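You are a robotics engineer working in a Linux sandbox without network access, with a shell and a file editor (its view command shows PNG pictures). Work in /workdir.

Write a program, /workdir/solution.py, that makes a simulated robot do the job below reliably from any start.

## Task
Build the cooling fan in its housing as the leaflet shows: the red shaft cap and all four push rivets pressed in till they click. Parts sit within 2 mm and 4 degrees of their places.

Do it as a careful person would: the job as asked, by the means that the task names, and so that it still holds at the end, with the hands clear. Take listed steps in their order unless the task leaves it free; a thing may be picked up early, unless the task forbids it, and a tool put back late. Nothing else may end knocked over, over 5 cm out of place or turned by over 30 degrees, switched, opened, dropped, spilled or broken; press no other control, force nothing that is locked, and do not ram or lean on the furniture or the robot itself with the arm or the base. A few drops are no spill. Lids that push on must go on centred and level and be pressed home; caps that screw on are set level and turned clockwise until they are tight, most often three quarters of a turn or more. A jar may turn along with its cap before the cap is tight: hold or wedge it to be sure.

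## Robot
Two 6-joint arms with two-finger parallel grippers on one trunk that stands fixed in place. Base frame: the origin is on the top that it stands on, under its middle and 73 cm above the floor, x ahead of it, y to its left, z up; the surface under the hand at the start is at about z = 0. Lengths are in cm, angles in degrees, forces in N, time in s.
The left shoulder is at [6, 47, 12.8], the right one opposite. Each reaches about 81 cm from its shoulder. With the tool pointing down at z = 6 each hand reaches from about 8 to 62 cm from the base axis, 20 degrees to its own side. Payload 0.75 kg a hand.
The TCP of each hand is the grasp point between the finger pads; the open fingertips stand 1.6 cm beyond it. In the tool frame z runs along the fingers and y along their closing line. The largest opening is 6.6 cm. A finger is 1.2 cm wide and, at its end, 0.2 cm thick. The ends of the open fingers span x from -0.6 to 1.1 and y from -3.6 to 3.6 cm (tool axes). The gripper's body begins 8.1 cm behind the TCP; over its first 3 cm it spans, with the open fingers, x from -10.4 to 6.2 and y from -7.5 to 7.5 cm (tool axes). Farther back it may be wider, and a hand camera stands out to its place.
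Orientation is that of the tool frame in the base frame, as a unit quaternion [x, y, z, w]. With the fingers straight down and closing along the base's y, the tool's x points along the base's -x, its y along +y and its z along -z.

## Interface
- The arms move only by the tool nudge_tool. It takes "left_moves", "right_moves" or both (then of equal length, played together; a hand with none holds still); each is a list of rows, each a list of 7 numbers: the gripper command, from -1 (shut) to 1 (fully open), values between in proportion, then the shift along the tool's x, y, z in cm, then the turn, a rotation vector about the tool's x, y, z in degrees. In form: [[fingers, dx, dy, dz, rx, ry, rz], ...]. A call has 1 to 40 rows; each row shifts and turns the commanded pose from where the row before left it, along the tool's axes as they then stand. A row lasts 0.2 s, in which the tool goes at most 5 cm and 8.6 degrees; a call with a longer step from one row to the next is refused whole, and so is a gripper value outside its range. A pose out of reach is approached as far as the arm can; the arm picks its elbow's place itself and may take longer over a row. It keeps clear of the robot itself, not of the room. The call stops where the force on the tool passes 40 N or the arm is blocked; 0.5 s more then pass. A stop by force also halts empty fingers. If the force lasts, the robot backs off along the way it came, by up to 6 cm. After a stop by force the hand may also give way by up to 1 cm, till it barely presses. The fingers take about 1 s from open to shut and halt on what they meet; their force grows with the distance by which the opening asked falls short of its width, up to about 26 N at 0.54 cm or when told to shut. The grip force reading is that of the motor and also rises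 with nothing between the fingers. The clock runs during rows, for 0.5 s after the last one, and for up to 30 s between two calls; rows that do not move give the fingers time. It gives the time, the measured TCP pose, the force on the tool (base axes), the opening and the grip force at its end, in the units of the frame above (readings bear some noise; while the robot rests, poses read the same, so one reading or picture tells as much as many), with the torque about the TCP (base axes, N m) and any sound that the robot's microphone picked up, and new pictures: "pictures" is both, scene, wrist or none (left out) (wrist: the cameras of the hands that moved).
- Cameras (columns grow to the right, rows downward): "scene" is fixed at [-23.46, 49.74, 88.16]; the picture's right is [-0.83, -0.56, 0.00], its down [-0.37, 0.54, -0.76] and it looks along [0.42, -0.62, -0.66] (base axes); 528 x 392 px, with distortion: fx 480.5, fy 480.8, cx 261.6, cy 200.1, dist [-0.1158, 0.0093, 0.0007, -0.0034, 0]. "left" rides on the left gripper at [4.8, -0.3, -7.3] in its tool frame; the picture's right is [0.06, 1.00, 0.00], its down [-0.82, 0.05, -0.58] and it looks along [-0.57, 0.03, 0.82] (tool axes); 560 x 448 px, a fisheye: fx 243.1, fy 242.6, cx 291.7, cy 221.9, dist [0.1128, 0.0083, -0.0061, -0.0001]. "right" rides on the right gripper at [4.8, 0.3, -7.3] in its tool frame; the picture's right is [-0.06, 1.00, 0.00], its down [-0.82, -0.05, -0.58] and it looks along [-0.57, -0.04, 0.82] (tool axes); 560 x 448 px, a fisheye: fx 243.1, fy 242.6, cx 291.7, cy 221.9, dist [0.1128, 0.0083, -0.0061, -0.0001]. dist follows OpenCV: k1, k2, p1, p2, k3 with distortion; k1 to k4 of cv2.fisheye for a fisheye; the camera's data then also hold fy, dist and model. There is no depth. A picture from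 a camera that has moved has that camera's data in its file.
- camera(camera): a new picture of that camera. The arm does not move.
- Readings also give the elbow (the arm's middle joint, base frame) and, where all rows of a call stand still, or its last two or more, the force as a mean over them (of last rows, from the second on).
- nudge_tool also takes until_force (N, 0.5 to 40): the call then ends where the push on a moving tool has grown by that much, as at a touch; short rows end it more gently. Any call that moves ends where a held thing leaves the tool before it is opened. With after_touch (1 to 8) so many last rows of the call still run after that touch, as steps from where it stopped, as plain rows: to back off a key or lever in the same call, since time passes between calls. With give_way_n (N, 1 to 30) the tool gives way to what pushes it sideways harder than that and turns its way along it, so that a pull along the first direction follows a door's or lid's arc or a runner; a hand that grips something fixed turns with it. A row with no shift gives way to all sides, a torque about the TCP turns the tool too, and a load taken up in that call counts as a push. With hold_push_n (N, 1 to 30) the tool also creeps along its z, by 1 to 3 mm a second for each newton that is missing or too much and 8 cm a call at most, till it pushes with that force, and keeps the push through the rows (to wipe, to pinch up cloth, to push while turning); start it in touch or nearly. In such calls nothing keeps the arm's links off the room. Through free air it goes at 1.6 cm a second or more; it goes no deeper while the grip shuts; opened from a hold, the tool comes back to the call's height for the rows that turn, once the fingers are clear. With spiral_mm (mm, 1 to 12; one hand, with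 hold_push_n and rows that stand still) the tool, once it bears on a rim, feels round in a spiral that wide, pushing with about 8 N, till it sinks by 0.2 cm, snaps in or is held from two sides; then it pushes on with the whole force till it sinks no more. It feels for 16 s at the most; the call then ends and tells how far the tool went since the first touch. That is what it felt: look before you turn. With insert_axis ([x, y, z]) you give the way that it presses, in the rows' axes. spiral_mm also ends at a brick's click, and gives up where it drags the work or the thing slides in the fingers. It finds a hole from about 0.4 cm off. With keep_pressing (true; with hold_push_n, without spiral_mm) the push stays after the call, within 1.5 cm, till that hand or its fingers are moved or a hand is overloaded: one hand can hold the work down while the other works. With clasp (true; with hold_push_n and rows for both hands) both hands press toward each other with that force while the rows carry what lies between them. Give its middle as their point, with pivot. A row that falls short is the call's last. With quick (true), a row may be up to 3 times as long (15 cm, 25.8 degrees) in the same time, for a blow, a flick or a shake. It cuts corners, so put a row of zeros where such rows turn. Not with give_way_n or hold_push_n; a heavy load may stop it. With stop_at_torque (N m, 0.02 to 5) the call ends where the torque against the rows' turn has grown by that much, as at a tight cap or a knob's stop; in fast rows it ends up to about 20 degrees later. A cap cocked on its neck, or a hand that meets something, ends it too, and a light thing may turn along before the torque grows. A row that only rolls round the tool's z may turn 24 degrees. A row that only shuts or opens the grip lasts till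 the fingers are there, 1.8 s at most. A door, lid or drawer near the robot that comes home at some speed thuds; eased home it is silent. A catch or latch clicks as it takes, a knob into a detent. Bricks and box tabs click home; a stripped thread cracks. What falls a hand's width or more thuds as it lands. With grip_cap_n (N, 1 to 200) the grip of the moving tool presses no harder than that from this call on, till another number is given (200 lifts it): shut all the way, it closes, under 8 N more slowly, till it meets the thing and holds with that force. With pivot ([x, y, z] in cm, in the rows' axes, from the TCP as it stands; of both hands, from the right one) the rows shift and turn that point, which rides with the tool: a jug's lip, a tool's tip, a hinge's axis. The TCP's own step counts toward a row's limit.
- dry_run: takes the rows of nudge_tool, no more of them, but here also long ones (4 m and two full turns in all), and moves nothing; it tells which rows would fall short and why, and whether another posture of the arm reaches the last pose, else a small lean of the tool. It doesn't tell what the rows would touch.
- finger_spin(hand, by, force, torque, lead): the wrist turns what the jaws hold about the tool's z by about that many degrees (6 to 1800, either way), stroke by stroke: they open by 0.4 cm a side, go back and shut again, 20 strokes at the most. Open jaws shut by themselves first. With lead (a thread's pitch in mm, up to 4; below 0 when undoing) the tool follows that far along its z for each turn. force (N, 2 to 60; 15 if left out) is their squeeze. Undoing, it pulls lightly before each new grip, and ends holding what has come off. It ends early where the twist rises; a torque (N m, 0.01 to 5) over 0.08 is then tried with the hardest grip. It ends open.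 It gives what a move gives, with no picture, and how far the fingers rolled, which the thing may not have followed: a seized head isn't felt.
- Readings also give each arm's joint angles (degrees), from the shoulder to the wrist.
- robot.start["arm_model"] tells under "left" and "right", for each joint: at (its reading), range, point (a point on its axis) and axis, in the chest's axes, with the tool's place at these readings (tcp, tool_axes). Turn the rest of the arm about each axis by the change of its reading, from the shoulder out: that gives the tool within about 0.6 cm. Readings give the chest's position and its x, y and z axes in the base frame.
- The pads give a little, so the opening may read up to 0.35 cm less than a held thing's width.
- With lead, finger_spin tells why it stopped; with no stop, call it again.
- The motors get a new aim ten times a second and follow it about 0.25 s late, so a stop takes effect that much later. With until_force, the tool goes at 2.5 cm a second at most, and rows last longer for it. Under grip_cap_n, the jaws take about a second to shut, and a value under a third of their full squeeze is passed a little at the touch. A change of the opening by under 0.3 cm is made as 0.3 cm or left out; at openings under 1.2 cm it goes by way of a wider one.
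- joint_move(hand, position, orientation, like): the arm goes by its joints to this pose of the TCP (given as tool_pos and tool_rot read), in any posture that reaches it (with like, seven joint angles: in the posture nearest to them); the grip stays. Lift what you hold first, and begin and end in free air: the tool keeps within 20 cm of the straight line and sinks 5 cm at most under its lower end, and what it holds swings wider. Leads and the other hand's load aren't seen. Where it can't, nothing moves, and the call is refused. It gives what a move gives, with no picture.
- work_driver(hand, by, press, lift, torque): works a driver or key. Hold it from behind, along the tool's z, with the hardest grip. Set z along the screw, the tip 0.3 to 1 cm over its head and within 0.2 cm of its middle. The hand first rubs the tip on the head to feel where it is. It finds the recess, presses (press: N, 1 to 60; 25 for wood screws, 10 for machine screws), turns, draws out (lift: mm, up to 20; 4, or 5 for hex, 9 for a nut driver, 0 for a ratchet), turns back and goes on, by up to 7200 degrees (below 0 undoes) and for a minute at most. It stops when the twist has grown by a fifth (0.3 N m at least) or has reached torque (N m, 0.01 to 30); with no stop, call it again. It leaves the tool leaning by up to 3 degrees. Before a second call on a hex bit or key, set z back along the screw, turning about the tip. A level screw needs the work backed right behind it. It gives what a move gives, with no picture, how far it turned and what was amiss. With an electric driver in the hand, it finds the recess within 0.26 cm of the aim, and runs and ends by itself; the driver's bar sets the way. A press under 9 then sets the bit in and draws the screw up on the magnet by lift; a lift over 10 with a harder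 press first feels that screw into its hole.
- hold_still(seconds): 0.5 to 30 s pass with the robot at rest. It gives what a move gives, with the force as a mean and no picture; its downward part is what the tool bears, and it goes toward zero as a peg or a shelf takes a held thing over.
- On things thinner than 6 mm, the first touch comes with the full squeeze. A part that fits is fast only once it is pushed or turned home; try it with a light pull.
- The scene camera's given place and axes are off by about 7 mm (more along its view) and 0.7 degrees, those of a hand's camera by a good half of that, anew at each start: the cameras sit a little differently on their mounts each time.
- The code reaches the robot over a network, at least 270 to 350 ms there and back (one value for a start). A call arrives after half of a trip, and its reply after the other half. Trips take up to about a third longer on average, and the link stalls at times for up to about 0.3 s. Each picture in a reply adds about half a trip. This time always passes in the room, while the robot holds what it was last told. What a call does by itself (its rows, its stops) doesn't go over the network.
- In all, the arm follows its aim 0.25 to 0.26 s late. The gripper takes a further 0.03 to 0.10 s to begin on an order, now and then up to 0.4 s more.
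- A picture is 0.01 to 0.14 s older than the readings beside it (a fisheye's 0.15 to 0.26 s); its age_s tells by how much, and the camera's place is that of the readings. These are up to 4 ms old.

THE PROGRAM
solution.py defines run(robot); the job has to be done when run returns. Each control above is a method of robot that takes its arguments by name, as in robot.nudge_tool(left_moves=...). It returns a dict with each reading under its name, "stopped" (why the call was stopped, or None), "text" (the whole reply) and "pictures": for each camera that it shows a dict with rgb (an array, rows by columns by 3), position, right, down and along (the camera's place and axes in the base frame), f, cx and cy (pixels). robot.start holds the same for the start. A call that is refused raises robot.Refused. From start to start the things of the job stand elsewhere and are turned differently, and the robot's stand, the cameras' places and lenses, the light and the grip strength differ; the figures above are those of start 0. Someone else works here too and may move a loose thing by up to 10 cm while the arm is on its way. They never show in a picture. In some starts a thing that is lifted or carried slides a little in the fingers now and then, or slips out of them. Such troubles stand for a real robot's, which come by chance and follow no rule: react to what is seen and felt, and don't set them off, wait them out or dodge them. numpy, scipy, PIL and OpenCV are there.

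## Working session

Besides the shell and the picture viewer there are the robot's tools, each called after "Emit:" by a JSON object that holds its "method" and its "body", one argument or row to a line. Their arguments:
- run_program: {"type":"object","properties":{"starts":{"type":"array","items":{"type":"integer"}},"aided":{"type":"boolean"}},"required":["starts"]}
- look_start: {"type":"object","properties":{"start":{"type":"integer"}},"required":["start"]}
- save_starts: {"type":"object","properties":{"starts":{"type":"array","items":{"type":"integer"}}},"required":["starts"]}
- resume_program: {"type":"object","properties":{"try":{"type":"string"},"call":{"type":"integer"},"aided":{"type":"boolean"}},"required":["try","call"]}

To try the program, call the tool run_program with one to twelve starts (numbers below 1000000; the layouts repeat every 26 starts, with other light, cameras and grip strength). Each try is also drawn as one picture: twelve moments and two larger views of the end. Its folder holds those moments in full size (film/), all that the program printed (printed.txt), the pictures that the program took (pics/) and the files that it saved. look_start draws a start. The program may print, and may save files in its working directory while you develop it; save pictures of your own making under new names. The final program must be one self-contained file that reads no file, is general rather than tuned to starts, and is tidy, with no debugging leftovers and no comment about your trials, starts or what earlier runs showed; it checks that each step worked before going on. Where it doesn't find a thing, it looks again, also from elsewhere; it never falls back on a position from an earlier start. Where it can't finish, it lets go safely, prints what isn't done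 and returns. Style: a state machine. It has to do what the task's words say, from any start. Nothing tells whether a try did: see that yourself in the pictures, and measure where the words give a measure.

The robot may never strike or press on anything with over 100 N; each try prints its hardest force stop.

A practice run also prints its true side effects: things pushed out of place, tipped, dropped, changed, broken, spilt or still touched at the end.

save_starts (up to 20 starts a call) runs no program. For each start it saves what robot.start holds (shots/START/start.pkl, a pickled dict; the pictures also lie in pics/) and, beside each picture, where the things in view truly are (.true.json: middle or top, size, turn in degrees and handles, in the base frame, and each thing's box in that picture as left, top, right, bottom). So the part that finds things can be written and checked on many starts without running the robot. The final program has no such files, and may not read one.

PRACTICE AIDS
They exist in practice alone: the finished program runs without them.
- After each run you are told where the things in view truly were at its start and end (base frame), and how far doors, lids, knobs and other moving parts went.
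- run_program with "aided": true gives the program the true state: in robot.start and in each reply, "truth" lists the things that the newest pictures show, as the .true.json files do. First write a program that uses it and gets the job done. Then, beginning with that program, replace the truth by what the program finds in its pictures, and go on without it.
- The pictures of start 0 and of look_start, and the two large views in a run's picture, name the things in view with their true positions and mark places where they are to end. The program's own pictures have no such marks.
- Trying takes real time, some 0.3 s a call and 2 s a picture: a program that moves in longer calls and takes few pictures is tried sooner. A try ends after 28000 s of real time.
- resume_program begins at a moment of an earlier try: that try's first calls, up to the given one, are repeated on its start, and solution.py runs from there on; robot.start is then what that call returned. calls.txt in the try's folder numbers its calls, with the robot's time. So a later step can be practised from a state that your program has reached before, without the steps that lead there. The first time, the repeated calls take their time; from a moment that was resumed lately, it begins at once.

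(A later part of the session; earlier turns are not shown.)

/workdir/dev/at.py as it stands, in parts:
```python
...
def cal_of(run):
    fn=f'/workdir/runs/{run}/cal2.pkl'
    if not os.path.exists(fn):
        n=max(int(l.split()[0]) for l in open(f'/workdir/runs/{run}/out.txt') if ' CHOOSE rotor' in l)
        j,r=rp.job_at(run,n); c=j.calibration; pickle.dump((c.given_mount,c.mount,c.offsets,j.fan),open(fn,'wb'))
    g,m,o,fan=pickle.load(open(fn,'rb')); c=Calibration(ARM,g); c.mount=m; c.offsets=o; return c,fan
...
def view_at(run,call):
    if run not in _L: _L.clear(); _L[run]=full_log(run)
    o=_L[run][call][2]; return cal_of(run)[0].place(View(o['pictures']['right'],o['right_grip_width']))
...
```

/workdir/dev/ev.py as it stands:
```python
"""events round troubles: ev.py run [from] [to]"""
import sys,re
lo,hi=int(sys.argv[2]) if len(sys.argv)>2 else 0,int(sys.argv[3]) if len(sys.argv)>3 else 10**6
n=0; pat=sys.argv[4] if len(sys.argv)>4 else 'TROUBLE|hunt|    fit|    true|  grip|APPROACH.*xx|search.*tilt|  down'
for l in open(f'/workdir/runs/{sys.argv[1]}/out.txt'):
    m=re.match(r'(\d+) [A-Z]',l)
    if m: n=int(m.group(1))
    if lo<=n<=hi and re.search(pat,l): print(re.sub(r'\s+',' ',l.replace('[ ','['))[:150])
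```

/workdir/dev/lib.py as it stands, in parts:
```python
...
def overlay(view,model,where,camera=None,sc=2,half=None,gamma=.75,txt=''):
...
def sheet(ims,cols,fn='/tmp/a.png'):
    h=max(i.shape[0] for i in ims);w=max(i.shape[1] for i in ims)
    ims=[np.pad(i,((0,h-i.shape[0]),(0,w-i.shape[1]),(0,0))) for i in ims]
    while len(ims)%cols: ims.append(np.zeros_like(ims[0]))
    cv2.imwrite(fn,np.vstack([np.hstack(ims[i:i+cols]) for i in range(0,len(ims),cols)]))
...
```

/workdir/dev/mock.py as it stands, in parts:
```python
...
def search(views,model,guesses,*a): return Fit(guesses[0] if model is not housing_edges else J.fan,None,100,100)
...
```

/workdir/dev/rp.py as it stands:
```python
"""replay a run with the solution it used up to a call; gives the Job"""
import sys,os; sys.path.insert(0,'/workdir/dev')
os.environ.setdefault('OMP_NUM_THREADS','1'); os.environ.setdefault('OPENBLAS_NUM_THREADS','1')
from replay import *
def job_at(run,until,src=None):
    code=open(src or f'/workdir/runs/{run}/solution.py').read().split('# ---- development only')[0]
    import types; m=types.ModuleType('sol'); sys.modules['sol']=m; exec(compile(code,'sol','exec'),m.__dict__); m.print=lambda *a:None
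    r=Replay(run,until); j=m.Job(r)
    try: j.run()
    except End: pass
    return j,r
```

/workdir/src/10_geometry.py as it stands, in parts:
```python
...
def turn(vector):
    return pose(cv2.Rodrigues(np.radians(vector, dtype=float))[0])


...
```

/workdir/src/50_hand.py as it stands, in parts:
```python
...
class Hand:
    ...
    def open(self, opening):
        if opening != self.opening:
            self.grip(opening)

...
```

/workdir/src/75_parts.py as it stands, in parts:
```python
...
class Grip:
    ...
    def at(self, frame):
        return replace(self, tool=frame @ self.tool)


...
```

Emit:
{"method": "run_program", "body": {
  "starts": [26,27,28,30,32,37,39,48],
  "aided": true
}}

```text
start 26: the program ran to its end; ended at 992 s after 533 calls; force stops 0; side effects: none; picture: runs/031_start26/film.png
truly, at the start (base frame, cm): fan housing middle [29.7, -3.3, 2.1], turned 82.0 degrees; fan rotor middle [37.2, -20.0, 1.2], turned -90.0 degrees; finger guard middle [31.7, -41.8, 1.4], turned -52.0 degrees; shaft cap middle [10.5, -9.7, 0.6], turned 146.0 degrees; push rivet middle [24.3, -21.1, 0.7], turned -47.0 degrees; push rivet middle [19.6, 4.3, 0.7], turned -92.0 degrees; push rivet middle [39.9, -8.2, 0.7], turned -178.0 degrees; push rivet middle [14.9, -23.2, 0.7], turned -159.0 degrees; board transformer middle [29.0, 11.2, 2.9], turned 0.0 degrees; terminal block middle [22.0, 11.2, 2.0], turned -90.0 degrees; finned rectifier middle [37.0, 11.3, 3.0], turned 0.0 degrees; rivet rack middle [19.0, -9.0, 0.8], turned -90.0 degrees; grey parts pad middle [30.0, 14.5, 1.1], turned -90.0 degrees; control card middle [36.5, 17.9, 3.2], turned 180.0 degrees; cartridge fuse middle [28.5, 17.8, 1.7], turned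 -90.0 degrees; cartridge fuse middle [22.5, 17.8, 1.7], turned -90.0 degrees
truly, at the end (base frame, cm): fan housing middle [29.5, -3.6, 2.1], turned 82.0 degrees; fan rotor middle [29.5, -3.7, 2.2], turned -67.0 degrees; finger guard middle [29.6, -3.7, 4.9], turned -8.0 degrees; shaft cap middle [29.5, -3.6, 4.0], turned 138.0 degrees; push rivet middle [35.4, 0.9, 4.0], turned -39.0 degrees; push rivet middle [23.6, -8.1, 4.0], turned -63.0 degrees; push rivet middle [25.0, 2.3, 4.0], turned -39.0 degrees; push rivet middle [34.1, -9.5, 4.0], turned 136.0 degrees; cooling fan leaflet middle [56.9, -22.8, 13.3], turned -91.0 degrees; power board leaflet middle [57.4, 35.0, 13.3], turned -90.0 degrees; pink parts pad middle [30.0, 55.5, 0.6], turned -90.0 degrees; control card middle [36.5, 17.9, 3.2], turned 180.0 degrees; cartridge fuse middle [28.5, 17.8, 1.7], turned -90.0 degrees; cartridge fuse middle [22.5, 17.8, 1.7], turned -90.0 degrees; grey parts pad middle [30.0, 14.5, 1.1], turned -90.0 degrees; finned rectifier middle [37.0, 11.3, 3.0], turned 0.0 degrees
ALIGN: the housing is not where it was
ALIGN: the housing is not where it was
The fan is built.

start 27: the program ran to its end; ended at 871 s after 478 calls; force stops 0; side effects: none; picture: runs/031_start27/film.png
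truly, at the start (base frame, cm): fan housing middle [36.0, -10.5, 2.1], turned -90.0 degrees; fan rotor middle [38.8, -25.9, 1.2], turned -76.0 degrees; finger guard middle [37.0, -42.3, 1.4], turned 120.0 degrees; shaft cap middle [10.3, -18.9, 0.6], turned -50.0 degrees; push rivet middle [15.5, -20.0, 0.7], turned 73.0 degrees; push rivet middle [45.2, -1.1, 0.7], turned 149.0 degrees; push rivet middle [35.7, -1.2, 0.7], turned -90.0 degrees; push rivet middle [27.8, -12.8, 0.7], turned -54.0 degrees; pink parts pad middle [35.0, 50.5, 0.6], turned -90.0 degrees; cooling fan leaflet middle [60.2, -33.9, 13.3], turned -86.0 degrees; power board leaflet middle [62.4, 30.0, 13.3], turned -90.0 degrees; contact tip rack middle [26.0, 75.5, 0.6], turned -90.0 degrees; control card middle [41.5, 12.9, 3.2], turned 180.0 degrees; cartridge fuse middle [33.5, 12.8, 1.7], turned -90.0 degrees; rivet rack middle [24.0, -14.0, 0.8], turned -90.0 degrees; cartridge fuse middle [27.5, 12.8, 1.7], turned -90.0 degrees
truly, at the end (base frame, cm): fan housing middle [35.9, -10.3, 2.1], turned -91.0 degrees; fan rotor middle [36.0, -10.3, 2.2], turned -58.0 degrees; finger guard middle [36.0, -10.2, 4.9], turned 179.0 degrees; shaft cap middle [35.9, -10.3, 4.0], turned -80.0 degrees; push rivet middle [41.3, -5.1, 4.0], turned 149.0 degrees; push rivet middle [30.8, -4.9, 4.0], turned -140.0 degrees; push rivet middle [41.1, -15.6, 4.0], turned -48.0 degrees; push rivet middle [30.6, -15.4, 4.0], turned -36.0 degrees; cooling fan leaflet middle [60.2, -33.9, 13.3], turned -86.0 degrees; pink parts pad middle [35.0, 50.5, 0.6], turned -90.0 degrees; power board leaflet middle [62.4, 30.0, 13.3], turned -90.0 degrees; contact tip rack middle [26.0, 75.5, 0.6], turned -90.0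 degrees; control card middle [41.5, 12.9, 3.2], turned 180.0 degrees; rivet rack middle [24.0, -14.0, 0.8], turned -90.0 degrees; cartridge fuse middle [33.5, 12.8, 1.7], turned -90.0 degrees; cartridge fuse middle [27.5, 12.8, 1.7], turned -90.0 degrees
SET_DOWN: stopped in row 5 (right hand): the held thing left the tool; the commanded pose is now the measured one
The fan is built.

start 28: the program ran to its end; ended at 663 s after 386 calls; force stops 0; side effects: none; picture: runs/031_start28/film.png
truly, at the start (base frame, cm): fan housing middle [36.1, -6.6, 2.1], turned -102.0 degrees; fan rotor middle [33.9, -21.8, 1.2], turned -90.0 degrees; finger guard middle [26.7, -39.0, 1.4], turned -42.0 degrees; shaft cap middle [11.5, -7.0, 0.6], turned 160.0 degrees; push rivet middle [23.2, -7.2, 0.7], turned 146.0 degrees; push rivet middle [21.8, -24.4, 0.7], turned 152.0 degrees; push rivet middle [41.8, -34.2, 0.7], turned 91.0 degrees; push rivet middle [38.9, 3.7, 0.7], turned 87.0 degrees; pink parts pad middle [30.0, 55.5, 0.6], turned -90.0 degrees; power board leaflet middle [57.4, 35.0, 13.3], turned -90.0 degrees; control card middle [36.5, 17.9, 3.2], turned 180.0 degrees; cartridge fuse middle [28.5, 17.8, 1.7], turned -90.0 degrees; cartridge fuse middle [22.5, 17.8, 1.7], turned -90.0 degrees; grey parts pad middle [30.0, 14.5, 1.1], turned -90.0 degrees; finned rectifier middle [37.0, 11.3, 3.0], turned 0.0 degrees; board transformer middle [29.0, 11.2, 2.9], turned 0.0 degrees
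truly, at the end (base frame, cm): fan housing middle [35.7, -7.0, 2.1], turned -103.0 degrees; fan rotor middle [35.8, -7.0, 2.2], turned -55.0 degrees; finger guard middle [35.7, -7.0, 4.9], turned 77.0 degrees; shaft cap middle [35.7, -7.0, 4.0], turned 141.0 degrees; push rivet middle [31.8, -0.7, 4.0], turned -159.0 degrees; push rivet middle [42.0, -3.0, 4.0], turned -154.0 degrees; push rivet middle [39.7, -13.3, 4.0], turned 137.0 degrees; push rivet middle [29.4, -10.9, 4.0], turned 146.0 degrees; pink parts pad middle [30.0, 55.5, 0.6], turned -90.0 degrees; power board leaflet middle [57.4, 35.0, 13.3], turned -90.0 degrees; cooling fan leaflet middle [57.3, -23.9, 13.3], turned -90.0 degrees; control card middle [36.5, 17.9, 3.2], turned 180.0 degrees; cartridge fuse middle [28.5, 17.8, 1.7], turned -90.0 degrees; cartridge fuse middle [22.5, 17.8, 1.7], turned -90.0 degrees; grey parts pad middle [30.0, 14.5, 1.1], turned -90.0 degrees; finned rectifier middle [37.0, 11.3, 3.0], turned 0.0 degrees
The fan is built.

start 30: the program ran to its end; ended at 1154 s after 631 calls; force stops 0; side effects: none; picture: runs/031_start30/film.png
truly, at the start (base frame, cm): fan housing middle [34.9, -2.7, 2.1], turned 11.0 degrees; fan rotor middle [31.0, -17.7, 1.2], turned -88.0 degrees; finger guard middle [31.7, -38.3, 1.4], turned -125.0 degrees; shaft cap middle [24.2, 4.9, 0.6], turned -178.0 degrees; push rivet middle [14.5, 2.6, 0.7], turned 115.0 degrees; push rivet middle [39.9, -15.6, 0.7], turned 6.0 degrees; push rivet middle [15.8, -19.5, 0.7], turned 28.0 degrees; push rivet middle [15.2, -32.5, 0.7], turned 179.0 degrees; board transformer middle [29.0, 11.2, 2.9], turned 0.0 degrees; finned rectifier middle [37.0, 11.3, 3.0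], turned 0.0 degrees; terminal block middle [22.0, 11.2, 2.0], turned -90.0 degrees; cooling fan leaflet middle [53.9, -21.9, 13.3], turned -91.0 degrees; grey parts pad middle [30.0, 14.5, 1.1], turned -90.0 degrees; control card middle [36.5, 17.9, 3.2], turned 180.0 degrees; cartridge fuse middle [28.5, 17.8, 1.7], turned -90.0 degrees; rivet rack middle [19.0, -9.0, 0.8], turned -90.0 degrees
truly, at the end (base frame, cm): fan housing middle [28.8, -4.0, 2.1], turned 12.0 degrees; fan rotor middle [28.8, -4.0, 2.2], turned -61.0 degrees; finger guard middle [28.8, -4.0, 4.9], turned -78.0 degrees; shaft cap middle [28.8, -4.0, 4.0], turned 164.0 degrees; push rivet middle [24.7, -10.2, 4.0], turned -54.0 degrees; push rivet middle [32.9, 2.2, 4.0], turned -8.0 degrees; push rivet middle [35.0, -8.1, 4.0], turned -51.0 degrees; push rivet middle [22.6, 0.1, 4.0], turned -39.0 degrees; cooling fan leaflet middle [53.9, -21.9, 13.3], turned -91.0 degrees; power board leaflet middle [57.4, 35.0, 13.3], turned -90.0 degrees; pink parts pad middle [30.0, 55.5, 0.6], turned -90.0 degrees; control card middle [36.5, 17.9, 3.2], turned 180.0 degrees; cartridge fuse middle [28.5, 17.8, 1.7], turned -90.0 degrees; cartridge fuse middle [22.5, 17.8, 1.7], turned -90.0 degrees; grey parts pad middle [30.0, 14.5, 1.1], turned -90.0 degrees; finned rectifier middle [37.0, 11.3, 3.0], turned 0.0 degrees
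CHECK: the finger guard is not home
GRASP: the fingers have missed their hold
CHECK: the push rivet is not home
The fan is built.

start 32: the program ran to its end; ended at 1009 s after 512 calls; force stops 0; side effects: none; picture: runs/031_start32/film.png
truly, at the start (base frame, cm): fan housing middle [37.0, -10.9, 2.1], turned 92.0 degrees; fan rotor middle [35.8, -26.5, 1.2], turned -83.0 degrees; finger guard middle [27.7, -45.0, 1.4], turned 154.0 degrees; shaft cap middle [41.4, -39.4, 0.6], turned 128.0 degrees; push rivet middle [14.4, -11.5, 0.7], turned 101.0 degrees; push rivet middle [18.0, -16.1, 0.7], turned -130.0 degrees; push rivet middle [44.7, -1.3, 0.7], turned -35.0 degrees; push rivet middle [45.4, -21.7, 0.7], turned -82.0 degrees; pink parts pad middle [35.0, 50.5, 0.6], turned -90.0 degrees; power board leaflet middle [62.4, 30.0, 13.3], turned -90.0 degrees; contact tip rack middle [26.0, 75.5, 0.6], turned -90.0 degrees; control card middle [41.5, 12.9, 3.2], turned 180.0 degrees; rivet rack middle [24.0, -14.0, 0.8], turned -90.0 degrees; cartridge fuse middle [33.5, 12.8, 1.7], turned -90.0 degrees; cooling fan leaflet middle [59.8, -28.1, 13.3], turned -90.0 degrees; cartridge fuse middle [27.5, 12.8, 1.7], turned -90.0 degrees
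truly, at the end (base frame, cm): fan housing middle [36.5, -11.0, 2.1], turned 92.0 degrees; fan rotor middle [36.5, -11.0, 2.2], turned -70.0 degrees; finger guard middle [36.4, -11.0, 4.9], turned -178.0 degrees; shaft cap middle [36.5, -11.0, 4.0], turned 158.0 degrees; push rivet middle [31.0, -5.9, 4.0], turned 174.0 degrees; push rivet middle [41.9, -16.1, 4.0], turned 12.0 degrees; push rivet middle [31.4, -16.4, 4.0], turned -37.0 degrees; push rivet middle [41.5, -5.6, 4.0], turned 172.0 degrees; pink parts pad middle [35.0, 50.5, 0.6], turned -90.0 degrees; cooling fan leaflet middle [59.8, -28.1, 13.3], turned -90.0 degrees; power board leaflet middle [62.4, 30.0, 13.3], turned -90.0 degrees; contact tip rack middle [26.0, 75.5, 0.6], turned -90.0 degrees; control card middle [41.5, 12.9, 3.2], turned 180.0 degrees; rivet rack middle [24.0, -14.0, 0.8], turned -90.0 degrees; cartridge fuse middle [33.5, 12.8, 1.7], turned -90.0 degrees; cartridge fuse middle [27.5, 12.8, 1.7], turned -90.0 degrees
SET_DOWN: stopped in row 18 (right hand): the held thing left the tool; the commanded pose is now the measured one
CHECK: the push rivet is not home
APPROACH: there is no room to take the push rivet
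SET_DOWN: stopped in row 14 (right hand): the held thing left the tool; the commanded pose is now the measured one
SET_DOWN: stopped in row 11 (right hand): the held thing left the tool; the commanded pose is now the measured one
The fan is built.

start 37: the program ran to its end; ended at 752 s after 433 calls; force stops 0; side effects: none; picture: runs/031_start37/film.png
truly, at the start (base frame, cm): fan housing middle [37.8, -3.4, 2.1], turned 19.0 degrees; fan rotor middle [36.1, -21.4, 1.2], turned -72.0 degrees; finger guard middle [18.8, -29.9, 1.4], turned 8.0 degrees; shaft cap middle [7.2, -8.9, 0.6], turned -82.0 degrees; push rivet middle [25.5, -9.0, 0.7], turned -66.0 degrees; push rivet middle [13.1, -0.9, 0.7], turned 159.0 degrees; push rivet middle [41.7, -32.8, 0.7], turned -2.0 degrees; push rivet middle [14.5, -18.7, 0.7], turned 65.0 degrees; pink parts pad middle [30.0, 55.5, 0.6], turned -90.0 degrees; power board leaflet middle [57.4, 35.0, 13.3], turned -90.0 degrees; control card middle [36.5, 17.9, 3.2], turned 180.0 degrees; cartridge fuse middle [28.5, 17.8, 1.7], turned -90.0 degrees; cartridge fuse middle [22.5, 17.8, 1.7], turned -90.0 degrees; grey parts pad middle [30.0, 14.5, 1.1], turned -90.0 degrees; finned rectifier middle [37.0, 11.3, 3.0], turned 0.0 degrees; board transformer middle [29.0, 11.2, 2.9], turned 0.0 degrees
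truly, at the end (base frame, cm): fan housing middle [37.7, -3.6, 2.1], turned 19.0 degrees; fan rotor middle [37.7, -3.6, 2.2], turned -83.0 degrees; finger guard middle [37.8, -3.6, 4.9], turned 109.0 degrees; shaft cap middle [37.7, -3.6, 4.0], turned -139.0 degrees; push rivet middle [44.4, -6.8, 4.0], turned -107.0 degrees; push rivet middle [34.5, -10.3, 4.0], turned 143.0 degrees; push rivet middle [41.0, 3.1, 4.0], turned -115.0 degrees; push rivet middle [31.0, -0.4, 4.0], turned -137.0 degrees; pink parts pad middle [30.0, 55.5, 0.6], turned -90.0 degrees; power board leaflet middle [57.4, 35.0, 13.3], turned -90.0 degrees; cooling fan leaflet middle [57.1, -22.7, 13.3], turned -90.0 degrees; control card middle [36.5, 17.9, 3.2], turned 180.0 degrees; cartridge fuse middle [28.5, 17.8, 1.7], turned -90.0 degrees; cartridge fuse middle [22.5, 17.8, 1.7], turned -90.0 degrees; grey parts pad middle [30.0, 14.5, 1.1], turned -90.0 degrees; finned rectifier middle [37.0, 11.3, 3.0], turned 0.0 degrees
The fan is built.

start 39: the program ran to its end; ended at 643 s after 377 calls; force stops 0; side effects: none; picture: runs/031_start39/film.png
truly, at the start (base frame, cm): fan housing middle [42.7, -6.4, 2.1], turned 89.0 degrees; fan rotor middle [41.3, -20.8, 1.2], turned -98.0 degrees; finger guard middle [42.3, -37.0, 1.4], turned 107.0 degrees; shaft cap middle [17.4, -25.0, 0.6], turned 91.0 degrees; push rivet middle [29.3, -12.8, 0.7], turned 101.0 degrees; push rivet middle [30.0, -25.0, 0.7], turned 101.0 degrees; push rivet middle [26.2, 4.0, 0.7], turned 59.0 degrees; push rivet middle [30.9, -2.2, 0.7], turned 90.0 degrees; board transformer middle [34.0, 11.2, 2.9], turned 0.0 degrees; finned rectifier middle [42.0, 11.3, 3.0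], turned 0.0 degrees; terminal block middle [27.0, 11.2, 2.0], turned -90.0 degrees; grey parts pad middle [35.0, 14.5, 1.1], turned -90.0 degrees; control card middle [41.5, 17.9, 3.2], turned 180.0 degrees; cartridge fuse middle [33.5, 17.8, 1.7], turned -90.0 degrees; cartridge fuse middle [27.5, 17.8, 1.7], turned -90.0 degrees; rivet rack middle [24.0, -9.0, 0.8], turned -90.0 degrees
truly, at the end (base frame, cm): fan housing middle [42.1, -6.4, 2.1], turned 86.0 degrees; fan rotor middle [42.1, -6.4, 2.2], turned -61.0 degrees; finger guard middle [42.1, -6.4, 4.9], turned 86.0 degrees; shaft cap middle [42.1, -6.4, 4.0], turned 42.0 degrees; push rivet middle [47.0, -12.0, 4.0], turned 133.0 degrees; push rivet middle [47.7, -1.5, 4.0], turned -146.0 degrees; push rivet middle [36.5, -11.2, 4.0], turned 139.0 degrees; push rivet middle [37.2, -0.8, 4.0], turned -174.0 degrees; pink parts pad middle [35.0, 55.5, 0.6], turned -90.0 degrees; cooling fan leaflet middle [61.7, -19.3, 13.3], turned -88.0 degrees; control card middle [41.5, 17.9, 3.2], turned 180.0 degrees; power board leaflet middle [62.4, 35.0, 13.3], turned -90.0 degrees; cartridge fuse middle [33.5, 17.8, 1.7], turned -90.0 degrees; cartridge fuse middle [27.5, 17.8, 1.7], turned -90.0 degrees; grey parts pad middle [35.0, 14.5, 1.1], turned -90.0 degrees; board transformer middle [34.0, 11.2, 2.9], turned 0.0 degrees
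The fan is built.

start 48: the program ran to its end; ended at 1025 s after 543 calls; force stops 0; side effects: none; picture: runs/031_start48/film.png
truly, at the start (base frame, cm): fan housing middle [39.0, -3.2, 2.1], turned 54.0 degrees; fan rotor middle [38.7, -20.7, 1.2], turned -110.0 degrees; finger guard middle [39.8, -40.5, 1.4], turned 122.0 degrees; shaft cap middle [14.9, -21.9, 0.6], turned 1.0 degrees; push rivet middle [19.4, -8.6, 0.7], turned -9.0 degrees; push rivet middle [27.3, -3.4, 0.7], turned -8.0 degrees; push rivet middle [22.7, -22.0, 0.7], turned 89.0 degrees; push rivet middle [9.0, -13.0, 0.7], turned 102.0 degrees; board transformer middle [34.0, 11.2, 2.9], turned 0.0 degrees; terminal block middle [27.0, 11.2, 2.0], turned -90.0 degrees; rivet rack middle [24.0, -9.0, 0.8], turned -90.0 degrees; finned rectifier middle [42.0, 11.3, 3.0], turned 0.0 degrees; grey parts pad middle [35.0, 14.5, 1.1], turned -90.0 degrees; cartridge fuse middle [27.5, 17.8, 1.7], turned -90.0 degrees; cartridge fuse middle [33.5, 17.8, 1.7], turned -90.0 degrees; control card middle [41.5, 17.9, 3.2], turned 180.0 degrees
truly, at the end (base frame, cm): fan housing middle [36.5, -4.7, 2.1], turned 54.0 degrees; fan rotor middle [36.6, -4.7, 2.2], turned -109.0 degrees; finger guard middle [36.6, -4.7, 4.9], turned 54.0 degrees; shaft cap middle [36.5, -4.7, 4.0], turned 11.0 degrees; push rivet middle [37.6, -12.1, 4.0], turned -44.0 degrees; push rivet middle [43.9, -3.6, 4.0], turned -165.0 degrees; push rivet middle [35.4, 2.6, 4.0], turned 58.0 degrees; push rivet middle [29.2, -5.8, 4.0], turned -150.0 degrees; pink parts pad middle [35.0, 55.5, 0.6], turned -90.0 degrees; control card middle [41.5, 17.9, 3.2], turned 180.0 degrees; power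 board leaflet middle [62.4, 35.0, 13.3], turned -90.0 degrees; cartridge fuse middle [33.5, 17.8, 1.7], turned -90.0 degrees; cooling fan leaflet middle [60.4, -16.7, 13.3], turned -92.0 degrees; cartridge fuse middle [27.5, 17.8, 1.7], turned -90.0 degrees; grey parts pad middle [35.0, 14.5, 1.1], turned -90.0 degrees; board transformer middle [34.0, 11.2, 2.9], turned 0.0 degrees
CARRY: stopped in row 32 (right hand): the held thing left the tool; the commanded pose is now the measured one
CHECK: the push rivet is not home
The fan is built.
```

```bash
cd /workdir && python dev/summ.py 031 | grep -v dry_run | cut -c1-260
```

```text
031_start26 END 533 cpu 39 The fan is built. {'SURVEY': 3, 'ALIGN': 9, 'RECOVER': 2} snap 6,6,6,6,6 a_cap 1.00 a_gua 0.85 a_riv 0.66 a_rot 0.83 c_cap 1.00 c_gua 0.79 c_hea 0.70 c_hub 0.85 fan 0.42 fanN 14.00 held 0.54
     heard s s s s s
       !! TROUBLE 214 the housing is not where it was | width 1.18 | []
       !! TROUBLE 392 the housing is not where it was | width 1.18 | []
031_start27 END 478 cpu 61 The fan is built. {'SEEK': 1, 'ALIGN': 8, 'RECOVER': 1} snap 6,3,9,3,6 a_cap 0.93 a_gua 0.91 a_riv 0.78 a_rot 0.90 c_cap 1.00 c_gua 0.87 c_hea 0.75 c_hub 0.88 fan 0.74 fanN 14.00 held 0.58
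     heard s s s s s
       !! TROUBLE 264 stopped in row 5 (right hand): the held thing left the tool; the comma | width 0.0 | ['stopped in row 5 (right hand): the held ']
031_start28 END 386 cpu 23 The fan is built. {} snap 9,12,9,6,6 a_cap 0.84 a_gua 0.89 a_riv 0.60 a_rot 0.86 c_cap 1.00 c_gua 0.81 c_hea 0.67 c_hub 0.85 fan 0.67 fanN 17.00 held 0.61
     heard s s s s s
031_start30 END 631 cpu 152 The fan is built. {'SURVEY': 3, 'CALIBRATE': 2, 'SEEK': 2, 'ALIGN': 8, 'PUSH_HOME': 1, 'RECOVER': 1} snap 9,6,6,6,9 a_cap 0.73 a_gua 0.82 a_riv 0.56 a_rot 0.86 c_cap 1.00 c_gua 0.86 c_hea 0.71 c_hub 0.93 fan 0.72 fanN 7.00 held 0.69
     heard s s s s PUSH_HOME:snap
       !! TROUBLE 271 the fingers have missed their hold | width 2.21 | []
031_start32 END 512 cpu 94 The fan is built. {'SEEK': 3, 'PUSH_HOME': 1, 'RECOVER': 3} snap 6,9,6,9,6 a_cap 0.93 a_gua 0.88 a_riv 0.61 a_rot 0.87 c_cap 1.00 c_gua 0.84 c_hea 0.58 c_hub 0.88 fan 0.61 fanN 16.00 held 0.59
     heard s s PUSH_HOME:snap s s
       !! TROUBLE 251 stopped in row 18 (right hand): the held thing left the tool; the comm | width 0.0 | ['stopped in row 18 (right hand): the held']
       !! TROUBLE 405 stopped in row 14 (right hand): the held thing left the tool; the comm | width 0.0 | ['stopped in row 14 (right hand): the held']
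       !! TROUBLE 447 stopped in row 11 (right hand): the held thing left the tool; the comm | width 0.0 | ['stopped in row 11 (right hand): the held']
031_start37 END 433 cpu 33 The fan is built. {'SEEK': 1} snap 9,15,9,9,3 a_cap 0.00 a_gua 0.95 a_riv 0.77 a_rot 0.88 c_cap 1.00 c_gua 0.86 c_hea 0.75 c_hub 0.90 fan 0.72 fanN 5.00 held 0.62
     heard s s s s s
031_start39 END 377 cpu 21 The fan is built. {} snap 9,19,6,9,6 a_cap 0.96 a_gua 0.89 a_riv 0.66 a_rot 0.91 c_cap 0.98 c_gua 0.83 c_hea 0.75 c_hub 0.95 fan 0.61 fanN 21.00 held 0.62
     heard s s s s s
031_start48 END 543 cpu 85 The fan is built. {'SEEK': 2, 'PUSH_HOME': 1, 'RECOVER': 1} snap 12,9,6,9,9 a_cap 0.91 a_gua 0.94 a_riv 0.60 a_rot 0.89 c_cap 1.00 c_gua 0.88 c_hea 0.71 c_hub 0.95 fan 0.76 fanN 19.00 held 0.50
     heard s s s s PUSH_HOME:snap
       !! TROUBLE 276 stopped in row 32 (right hand): the held thing left the tool; the comm | width 0.0 | ['stopped in row 32 (right hand): the held']
```

```bash
cd /workdir && grep -n -B14 -A3 "housing is not where" runs/031_start26/out.txt | sed 's/  */ /g' | cut -c1-140 | head -60
```

```text
162-199 GRASP push rivet t=357
163- settled 1 [ 0. -0.01 0.02] [0.27 0.15 0.49]
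164- settled 2 [-0. -0.01 -0.05] [ 0.03 -0.45 -0.08]
165- grip 205 1.18 32.5
166- T push rivet 31.7 -17.4 3.7 -135.0 90 [3.0, 4.5]
167-207 CARRY push rivet t=369
168- go 209 [ 66. 25. 90. -32. 38. -129.] cost 0.53/0.53 miss [-0.21 -0.09 -0.02]
169- T push rivet 35.5 1.1 7.2 -138.0 0 [6.2, 8.3]
170-209 ALIGN push rivet t=377
171- held 210 ['39 0.81'] [ 0.01 -0.09 0.01 -0. 0. -0. ] w 1.18
172- fit_fan 210 55 0.64 [ 0.01 -0. -0.06 -0.05 0.05 0.21]
173- settled 3 [-0.03 -0.02 -0.09] [-0.17 0.2 0.21]
174- held 214 ['31 0.65'] [ 0. 0.01 0. -0. -0. -0. ] w 1.18
175- fit_fan 214 35 0.42 [-0.04 -0.01 -0.06 0.01 -0.03 -0. ]
176: !! TROUBLE 214 the housing is not where it was | width 1.18 | []
177- T push rivet 35.8 1.1 5.6 -138.0 0 [4.6, 6.7]
178-214 RECOVER push rivet t=383
179- grip 215 1.18 32.8
--
325-379 GRASP push rivet t=697
326- settled 2 [-0.01 0.09 0.03] [ 0.28 -0.25 0.24]
327- settled 1 [ 0.01 0.02 -0.01] [-0.33 0.53 -0.16]
328- grip 385 1.18 33.4
329- T push rivet 25.7 -17.8 3.6 -108.0 90 [2.8, 4.4]
330-387 CARRY push rivet t=709
331- go 389 [ 67. 37. 69. -30. 93. -60.] cost 0.34/0.34 miss [ 0.03 -0.12 0.14]
332- T push rivet 34.2 -9.7 7.4 137.0 0 [6.4, 8.5]
333-389 ALIGN push rivet t=715
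334- held 390 ['26 0.54'] [ 0.02 0.04 0.02 -0. -0. -0. ] w 1.18
335- fit_fan 390 64 0.70 [ 0. 0. -0.08 0.03 0.01 0.23]
336- settled 1 [ 0.02 -0.04 0.03] [ 0.11 0.29 -0.61]
337- held 392 ['26 0.54'] [ 0.02 0.02 0.01 -0. -0. -0. ] w 1.18
338- fit_fan 392 39 0.48 [-0.03 0.01 -0.01 -0.06 -0.01 -0.16]
339: !! TROUBLE 392 the housing is not where it was | width 1.18 | []
340- T push rivet 34.2 -9.6 5.7 137.0 0 [4.6, 6.8]
341-392 RECOVER push rivet t=719
342- grip 393 1.18 32.8
```

```bash
cd /workdir && grep -B1 "housing is not where" runs/0*/out.txt | grep fit_fan | sed 's/  */ /g' | cut -c1-120; cat /tmp/v.py; cat dev/at.py | head -40; cat > /tmp/shares.py <<'E'
import glob,re,numpy as np
S=[]
for f in glob.glob('/workdir/runs/02[2-9]*/out.txt')+glob.glob('/workdir/runs/03*/out.txt'):
    st=None
    for l in open(f):
        m=re.match(r'\d+ ([A-Z_]+) (.*) t=',l)
        if m: st=m.groups()
        m=re.match(r'\s+fit_fan \d+ (\d+) ([\d.]+)',l)
        if m and st[0]=='ALIGN': S.append((st[1],int(m.group(1)),float(m.group(2))))
for p in set(s[0] for s in S):
    a=np.array([s[1:] for s in S if s[0]==p]); print(p,len(a),np.sort(a[:,1])[:14],np.percentile(a[:,0],[0,5,50]))
E
python /tmp/shares.py
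```

```text
runs/016_start19/out.txt- fit_fan 153 8 1.00 [0.01 0.01 0.02 0. 0. 0.08]
runs/016_start19/out.txt- fit_fan 179 6 1.00 [0.01 0.02 0.03 0.01 0. 0.08]
runs/020_start0/out.txt- fit_fan 577 12 0.10 [ 0.03 -0.04 0. -0. -0.04 0.1 ]
runs/020_start2/out.txt- fit_fan 442 14 0.17 [ 0.05 -0.04 -0.07 -0.05 0.09 -0.35]
runs/023_start69/out.txt- fit_fan 338 36 0.36 [ 0.71 -0.11 -0.03 0.06 0.08 2.59]
runs/031_start26/out.txt- fit_fan 214 35 0.42 [-0.04 -0.01 -0.06 0.01 -0.03 -0. ]
runs/031_start26/out.txt- fit_fan 392 39 0.48 [-0.03 0.01 -0.01 -0.06 -0.01 -0.16]
exec(open('/workdir/dev/lib.py').read())
run=sys.argv[1]; L=full_log(run); ims=[]
box=[int(v) for v in os.environ.get('BOX','140,60,440,300').split(',')]; sc=float(os.environ.get('SC',2))
for n in map(int,sys.argv[2:]):
    im=L[n][2]['pictures']['right']['rgb'][box[1]:box[3],box[0]:box[2],::-1]
    im=cv2.resize((255*(im/255.)**.7).astype(np.uint8),None,fx=sc,fy=sc,interpolation=cv2.INTER_CUBIC); cv2.putText(im,str(n),(3,14),0,.5,(0,255,255),1); ims.append(im)
sheet(ims,min(3,len(ims)),'/workdir/pics/a.png')
"""pictures of a run with the calibration of that run"""
exec(open('/workdir/dev/lib.py').read())
import rp
def cal_of(run):
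    fn=f'/workdir/runs/{run}/cal2.pkl'
    if not os.path.exists(fn):
        n=max(int(l.split()[0]) for l in open(f'/workdir/runs/{run}/out.txt') if ' CHOOSE rotor' in l)
        j,r=rp.job_at(run,n); c=j.calibration; pickle.dump((c.given_mount,c.mount,c.offsets,j.fan),open(fn,'wb'))
    g,m,o,fan=pickle.load(open(fn,'rb')); c=Calibration(ARM,g); c.mount=m; c.offsets=o; return c,fan
_L={}
def view_at(run,call):
    if run not in _L: _L.clear(); _L[run]=full_log(run)
    o=_L[run][call][2]; return cal_of(run)[0].place(View(o['pictures']['right'],o['right_grip_width']))
def sights(run):
    import re
    for l in open(f'/workdir/runs/{run}/out.txt'):
        m=re.match(r'  search (\d+) rivet_edges (\d+) ([\d.]+) at \[(.*?)\] tilt (\d+)',l)
        if m: yield int(m[1]),float(m[3]),np.array(m[4].split(),float),int(m[5])
rotor 106 [0.81 0.83 0.84 0.86 0.87 0.88 0.89 0.9  0.9  0.9  0.9  0.91 0.91 0.91] [15.  26.  50.5]
shaft cap 101 [0.89 0.9  0.91 0.91 0.91 0.91 0.92 0.92 0.93 0.93 0.93 0.94 0.94 0.94] [ 99. 109. 123.]
finger guard 101 [0.57 0.75 0.82 0.85 0.86 0.88 0.9  0.91 0.91 0.92 0.92 0.92 0.93 0.93] [ 5.  8. 25.]
push rivet 398 [0.36 0.42 0.48 0.5  0.51 0.59 0.61 0.61 0.61 0.63 0.63 0.64 0.64 0.64] [35. 50. 95.]
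```

```bash
cd /workdir && python dev/ev.py 031_start30 0 290 '^[0-9]+ (SURVEY|CALIB|MAP|REVIS|SEEK|CHECK|INSERT|RELEASE|ALIGN|GRASP|SET|RECO)|TROUBLE|hunt|    fit|    true|  grip|  T fi|  T fan h|fan |seated|lower|search.*guard' | tail -62 | cut -c1-130
```

```text
 grip 147 1.47 33.5 
152 ALIGN shaft cap t=290 
 fit_fan 153 111 0.97 [-0.01 -0.04 -0.01 -0.15 0.02 0.2 ] 
 fit_fan 157 99 0.93 [0. 0.01 0.01 -0.19 0.01 0.1 ] 
158 INSERT shaft cap t=298 
 lower 159 0.70 [-0.05 0.03 0.57] [-0.8, -0.4, 0.1] 
 lower 160 0.35 [0.05 -0.06 0.46] [3.8, 7.9, -0.1] 
 lower 161 0.10 [0.09 -0.1 -0.01] [1.4, 1.6, 3.9] 
164 RELEASE shaft cap t=307 
169 CHECK shaft cap t=313 
 fit_fan 170 120 1.00 [-0.04 -0.04 -0.02 -0.15 0.04 -0.09] 
 search 174 guard_edges 212 0.91 at [32.23 -37.8 -0.03] tilt 0 d [0.13 0.08 -0.12] flat 
176 GRASP finger guard t=324 
 grip 181 3.18 32.9 
 T finger guard 31.8 -38.2 4.6 -125.0 1 [3.1, 6.0] 
 T finger guard 29.9 0.3 8.5 -78.0 1 [7.0, 10.0] 
186 ALIGN finger guard t=340 
 fit_fan 187 48 1.00 [0.01 0.02 -0.02 0.01 0.03 0.02] 
 fit_fan 192 13 1.00 [0.02 0.01 0. -0.01 -0.01 -0.05] 
 T finger guard 28.8 -3.4 6.2 -78.0 1 [4.8, 7.6] 
193 INSERT finger guard t=350 
 lower 194 0.90 [-0. -0.01 0.93] [0.5, 1.8, 1.1] 
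 lower 195 0.60 [0.05 0.05 0.64] [2.1, 4.8, 0.7] 
 lower 196 0.30 [-0.01 -0.08 0.32] [0.7, 1.2, 1.7] 
 lower 197 0.00 [0.04 0.17 0.26] [-4.3, -7.7, 0.1] 
 lower 198 -0.30 [0.03 0.14 0.06] [2.7, 3.2, 7.6] 
 T finger guard 28.9 -3.3 5.0 -79.0 1 [3.5, 6.5] 
198 RELEASE finger guard t=356 
202 CHECK finger guard t=362 
 fit_fan 203 43 0.81 [-0. -0.03 -0.04 -0.01 0. -0. ] 
 search 203 guard_edges 204 0.93 at [28.9 -2.77 3.52] d [-0. 0.22 0.08 1.42 -0.22 -0.36] 
203 SEEK finger guard t=363 
 fan False False 
 hunt 227 lead [0. 0.] cpu 78 
 fit 1390 0.89 [-0.03 0.13 6.22] tilt 1 
 true [-0.1 0.2 5. ] 1 
 search 231 guard_edges 203 0.82 at [28.91 -2.86 3.52] tilt 1 d [0.05 -0.06 0. ] 
233 GRASP finger guard t=472 
 grip 238 3.17 32.8 
 T finger guard 28.9 -3.4 7.9 -79.0 1 [6.5, 9.4] 
 T finger guard 32.2 -5.7 8.4 -79.0 1 [7.0, 9.8] 
243 ALIGN finger guard t=485 
 fit_fan 244 51 1.00 [0. -0.08 -0.01 0.02 0.02 -0.33] 
 fit_fan 248 7 1.00 [-0. -0.01 -0. 0. -0. 0.09] 
249 INSERT finger guard t=494 
 lower 250 0.90 [-0.11 0.24 0.88] [0.9, 1.4, 2.0] 
 lower 251 0.60 [-0.04 0.12 0.54] [0.0, 1.3, 1.8] 
 lower 252 0.30 [-0.07 0.08 0.2 ] [0.5, 1.3, 1.2] 
 lower 253 0.00 [-0.01 0.06 -0.07] [-1.0, 0.5, 4.7] 
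 lower 254 -0.30 [0.01 0.08 -0.08] [0.6, 2.5, 10.3] 
254 RELEASE finger guard t=500 
258 CHECK finger guard t=505 
 fit_fan 259 42 0.82 [-0.03 -0.01 -0.03 0.03 0.01 -0.01] 
 search 259 guard_edges 204 0.86 at [28.87 -3.07 3.37] d [-0. 0.02 -0.08 -0.42 -0.44 -0.11] 
265 GRASP push rivet t=515 
 grip 270 0.0 25.9 
 !! TROUBLE 271 the fingers have missed their hold | width 2.21 | [] 
271 RECOVER push rivet t=523 
274 SEEK push rivet t=530 
 hunt 297 lead [10.56 -11.94] cpu 35 
 fit 333 0.86 [13.81 -11.7 0.67] tilt 90 
 true [13.33 -11.55 0.7 ] 90 
```

```bash
cd /workdir && cat dev/rp.py | head -40; cat > /tmp/o.py <<'E'
exec(open('/workdir/dev/at.py').read())
ims=[]
for n in (210,214,390,392):
    cal,fan=cal_of('031_start26'); v=view_at('031_start26',n)
    f=search([v],guarded_edges,[fan@turn(Z*a) for a in (-2,0,2)],10,(.2,.2,.1,.25,.25,.7),(3,2,2))
    ims.append(overlay(v,guarded_edges,f.pose,sc=2,txt='%d %.2f'%(n,f.share))[60:700,200:1000])
sheet([cv2.resize(i,None,fx=.8,fy=.8,interpolation=cv2.INTER_AREA) for i in ims],2,'/workdir/pics/a.png')
E
python /tmp/o.py
```

```text
"""replay a run with the solution it used up to a call; gives the Job"""
import sys,os; sys.path.insert(0,'/workdir/dev')
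os.environ.setdefault('OMP_NUM_THREADS','1'); os.environ.setdefault('OPENBLAS_NUM_THREADS','1')
from replay import *
def job_at(run,until,src=None):
    code=open(src or f'/workdir/runs/{run}/solution.py').read().split('# ---- development only')[0]
    import types; m=types.ModuleType('sol'); sys.modules['sol']=m; exec(compile(code,'sol','exec'),m.__dict__); m.print=lambda *a:None
    r=Replay(run,until); j=m.Job(r)
    try: j.run()
    except End: pass
    return j,r
```

View /workdir/pics/a.png

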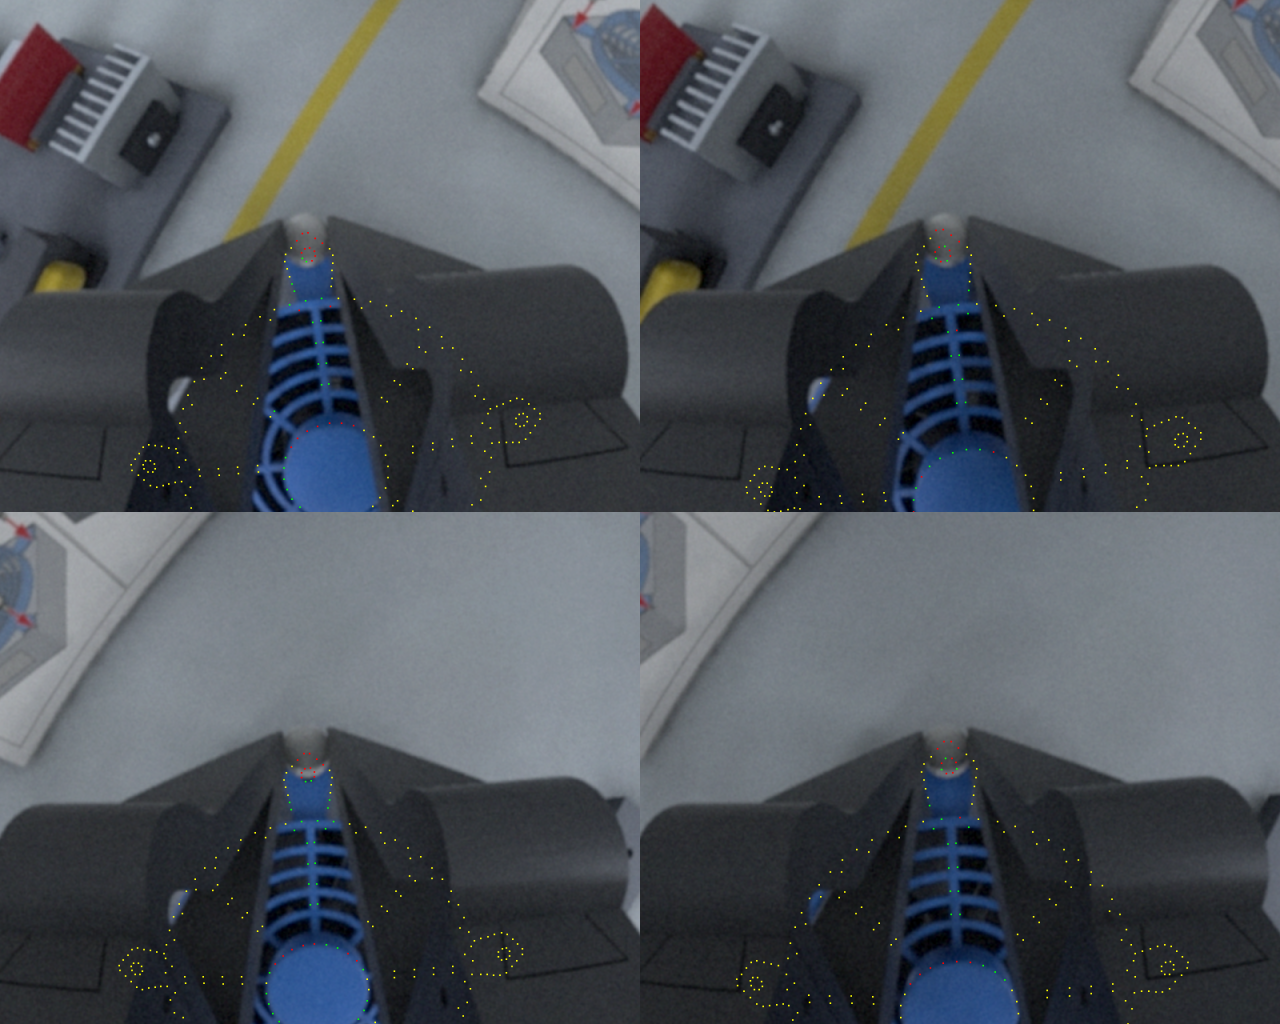

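```bash
cd /workdir && grep -B22 -A6 "housing is not where" runs/023_start69/out.txt | sed 's/  */ /g' | cut -c1-130; grep -B3 -A3 -E "fit_fan [0-9]+ [0-9]+ 0.5[0-9]" runs/02[2-9]*/out.txt runs/03*/out.txt | grep -B3 -A0 fit_fan | grep -E "fit_fan [0-9]+ [0-9]+ 0.5" | sed 's/  */ /g' | cut -c1-120
```

```text
 go 314 [ 38. 23. 96. -10. 56. -121.] cost 0.64/0.64 miss [ 0.03 0.21 -0.03]
 lower 315 0.40 [-0.01 -0.04 0.35] [0.8, 1.6, 2.7]
 lower 316 0.10 [-0.03 -0.05 0.08] [1.1, 1.3, 1.9]
 lower 317 -0.10 [-0.06 -0.05 -0.15] [1.0, 1.4, 2.1]
 T push rivet 44.8 -21.9 0.7 66.0 90 [-0.1, 1.4]
319 CHOOSE push rivet t=660
319 APPROACH push rivet t=660
 go 322 [ 35. 26. 89. -1. 67. -130.] cost 0.26/0.26 miss [-0.17 0.05 0.04]
 search 323 rivet_edges 63 0.90 at [ 45.34 -21.52 0.66] tilt 90 d [ 0.95 -0.47 0.13] flat
323 APPROACH push rivet t=664
 go 326 [ 55. 27. 109. -70. 60. 126.] cost 0.00/0.00 miss [-0.07 -0.02 0. ]
326 GRASP push rivet t=676
 settled 4 [ 0.05 0.03 -0.07] [0.03 0.38 0.67]
 settled 1 [-0.04 -0.05 -0.02] [ 0.1 0.3 -0.39]
 grip 334 1.19 32.8
 T push rivet 44.8 -21.8 3.9 66.0 90 [3.1, 4.6]
335 CARRY push rivet t=687
 go 337 [ 46. 42. 60. 35. 68. 104.] cost 0.42/0.42 miss [-0.26 0.11 0.02]
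 T push rivet 38.2 3.3 7.5 -58.0 1 [6.4, 8.5]
337 ALIGN push rivet t=695
 held 338 ['23 0.96'] [ 0.05 -0. 0.04 -0. -0. -0. ] w 1.19
 fit_fan 338 36 0.36 [ 0.71 -0.11 -0.03 0.06 0.08 2.59]
 !! TROUBLE 338 the housing is not where it was | width 1.19 | []
338 RECOVER push rivet t=696
 grip 339 1.19 32.7
 T push rivet 38.3 3.3 9.4 -58.0 1 [8.3, 10.4]
341 SET_DOWN push rivet t=699
 go 343 [ 32. 28. 105. -50. 81. 137.] cost 0.95/0.95 miss [-0.1 0.02 -0.09]
 lower 344 0.40 [ 0.02 -0. 0.41] [-4.3, -2.1, 1.6]
runs/023_start69/out.txt: fit_fan 191 8 0.57 [-0.03 0.01 -0.02 0. 0. 0.09]
runs/024_start94/out.txt: fit_fan 424 40 0.59 [ 0. -0.02 -0.04 0.02 0.06 -0.04]
runs/024_start96/out.txt: fit_fan 500 70 0.56 [ 0.01 0.04 -0. 0.11 0.05 -0. ]
runs/025_start6/out.txt: fit_fan 429 75 0.59 [ 0.01 -0.01 -0.06 0. 0.05 0.02]
runs/027_start12/out.txt: fit_fan 412 77 0.55 [-0.03 0.03 -0.04 -0.27 0.06 0.1 ]
runs/031_start26/out.txt: fit_fan 336 41 0.51 [-0.01 -0.01 -0.12 0.04 0.02 -0.03]
runs/031_start26/out.txt: fit_fan 461 39 0.50 [-0.03 -0.01 0.05 -0.03 -0.05 -0.12]
runs/031_start26/out.txt: fit_fan 475 69 0.55 [-0. -0.03 -0.06 0. -0.1 -0.64]
```

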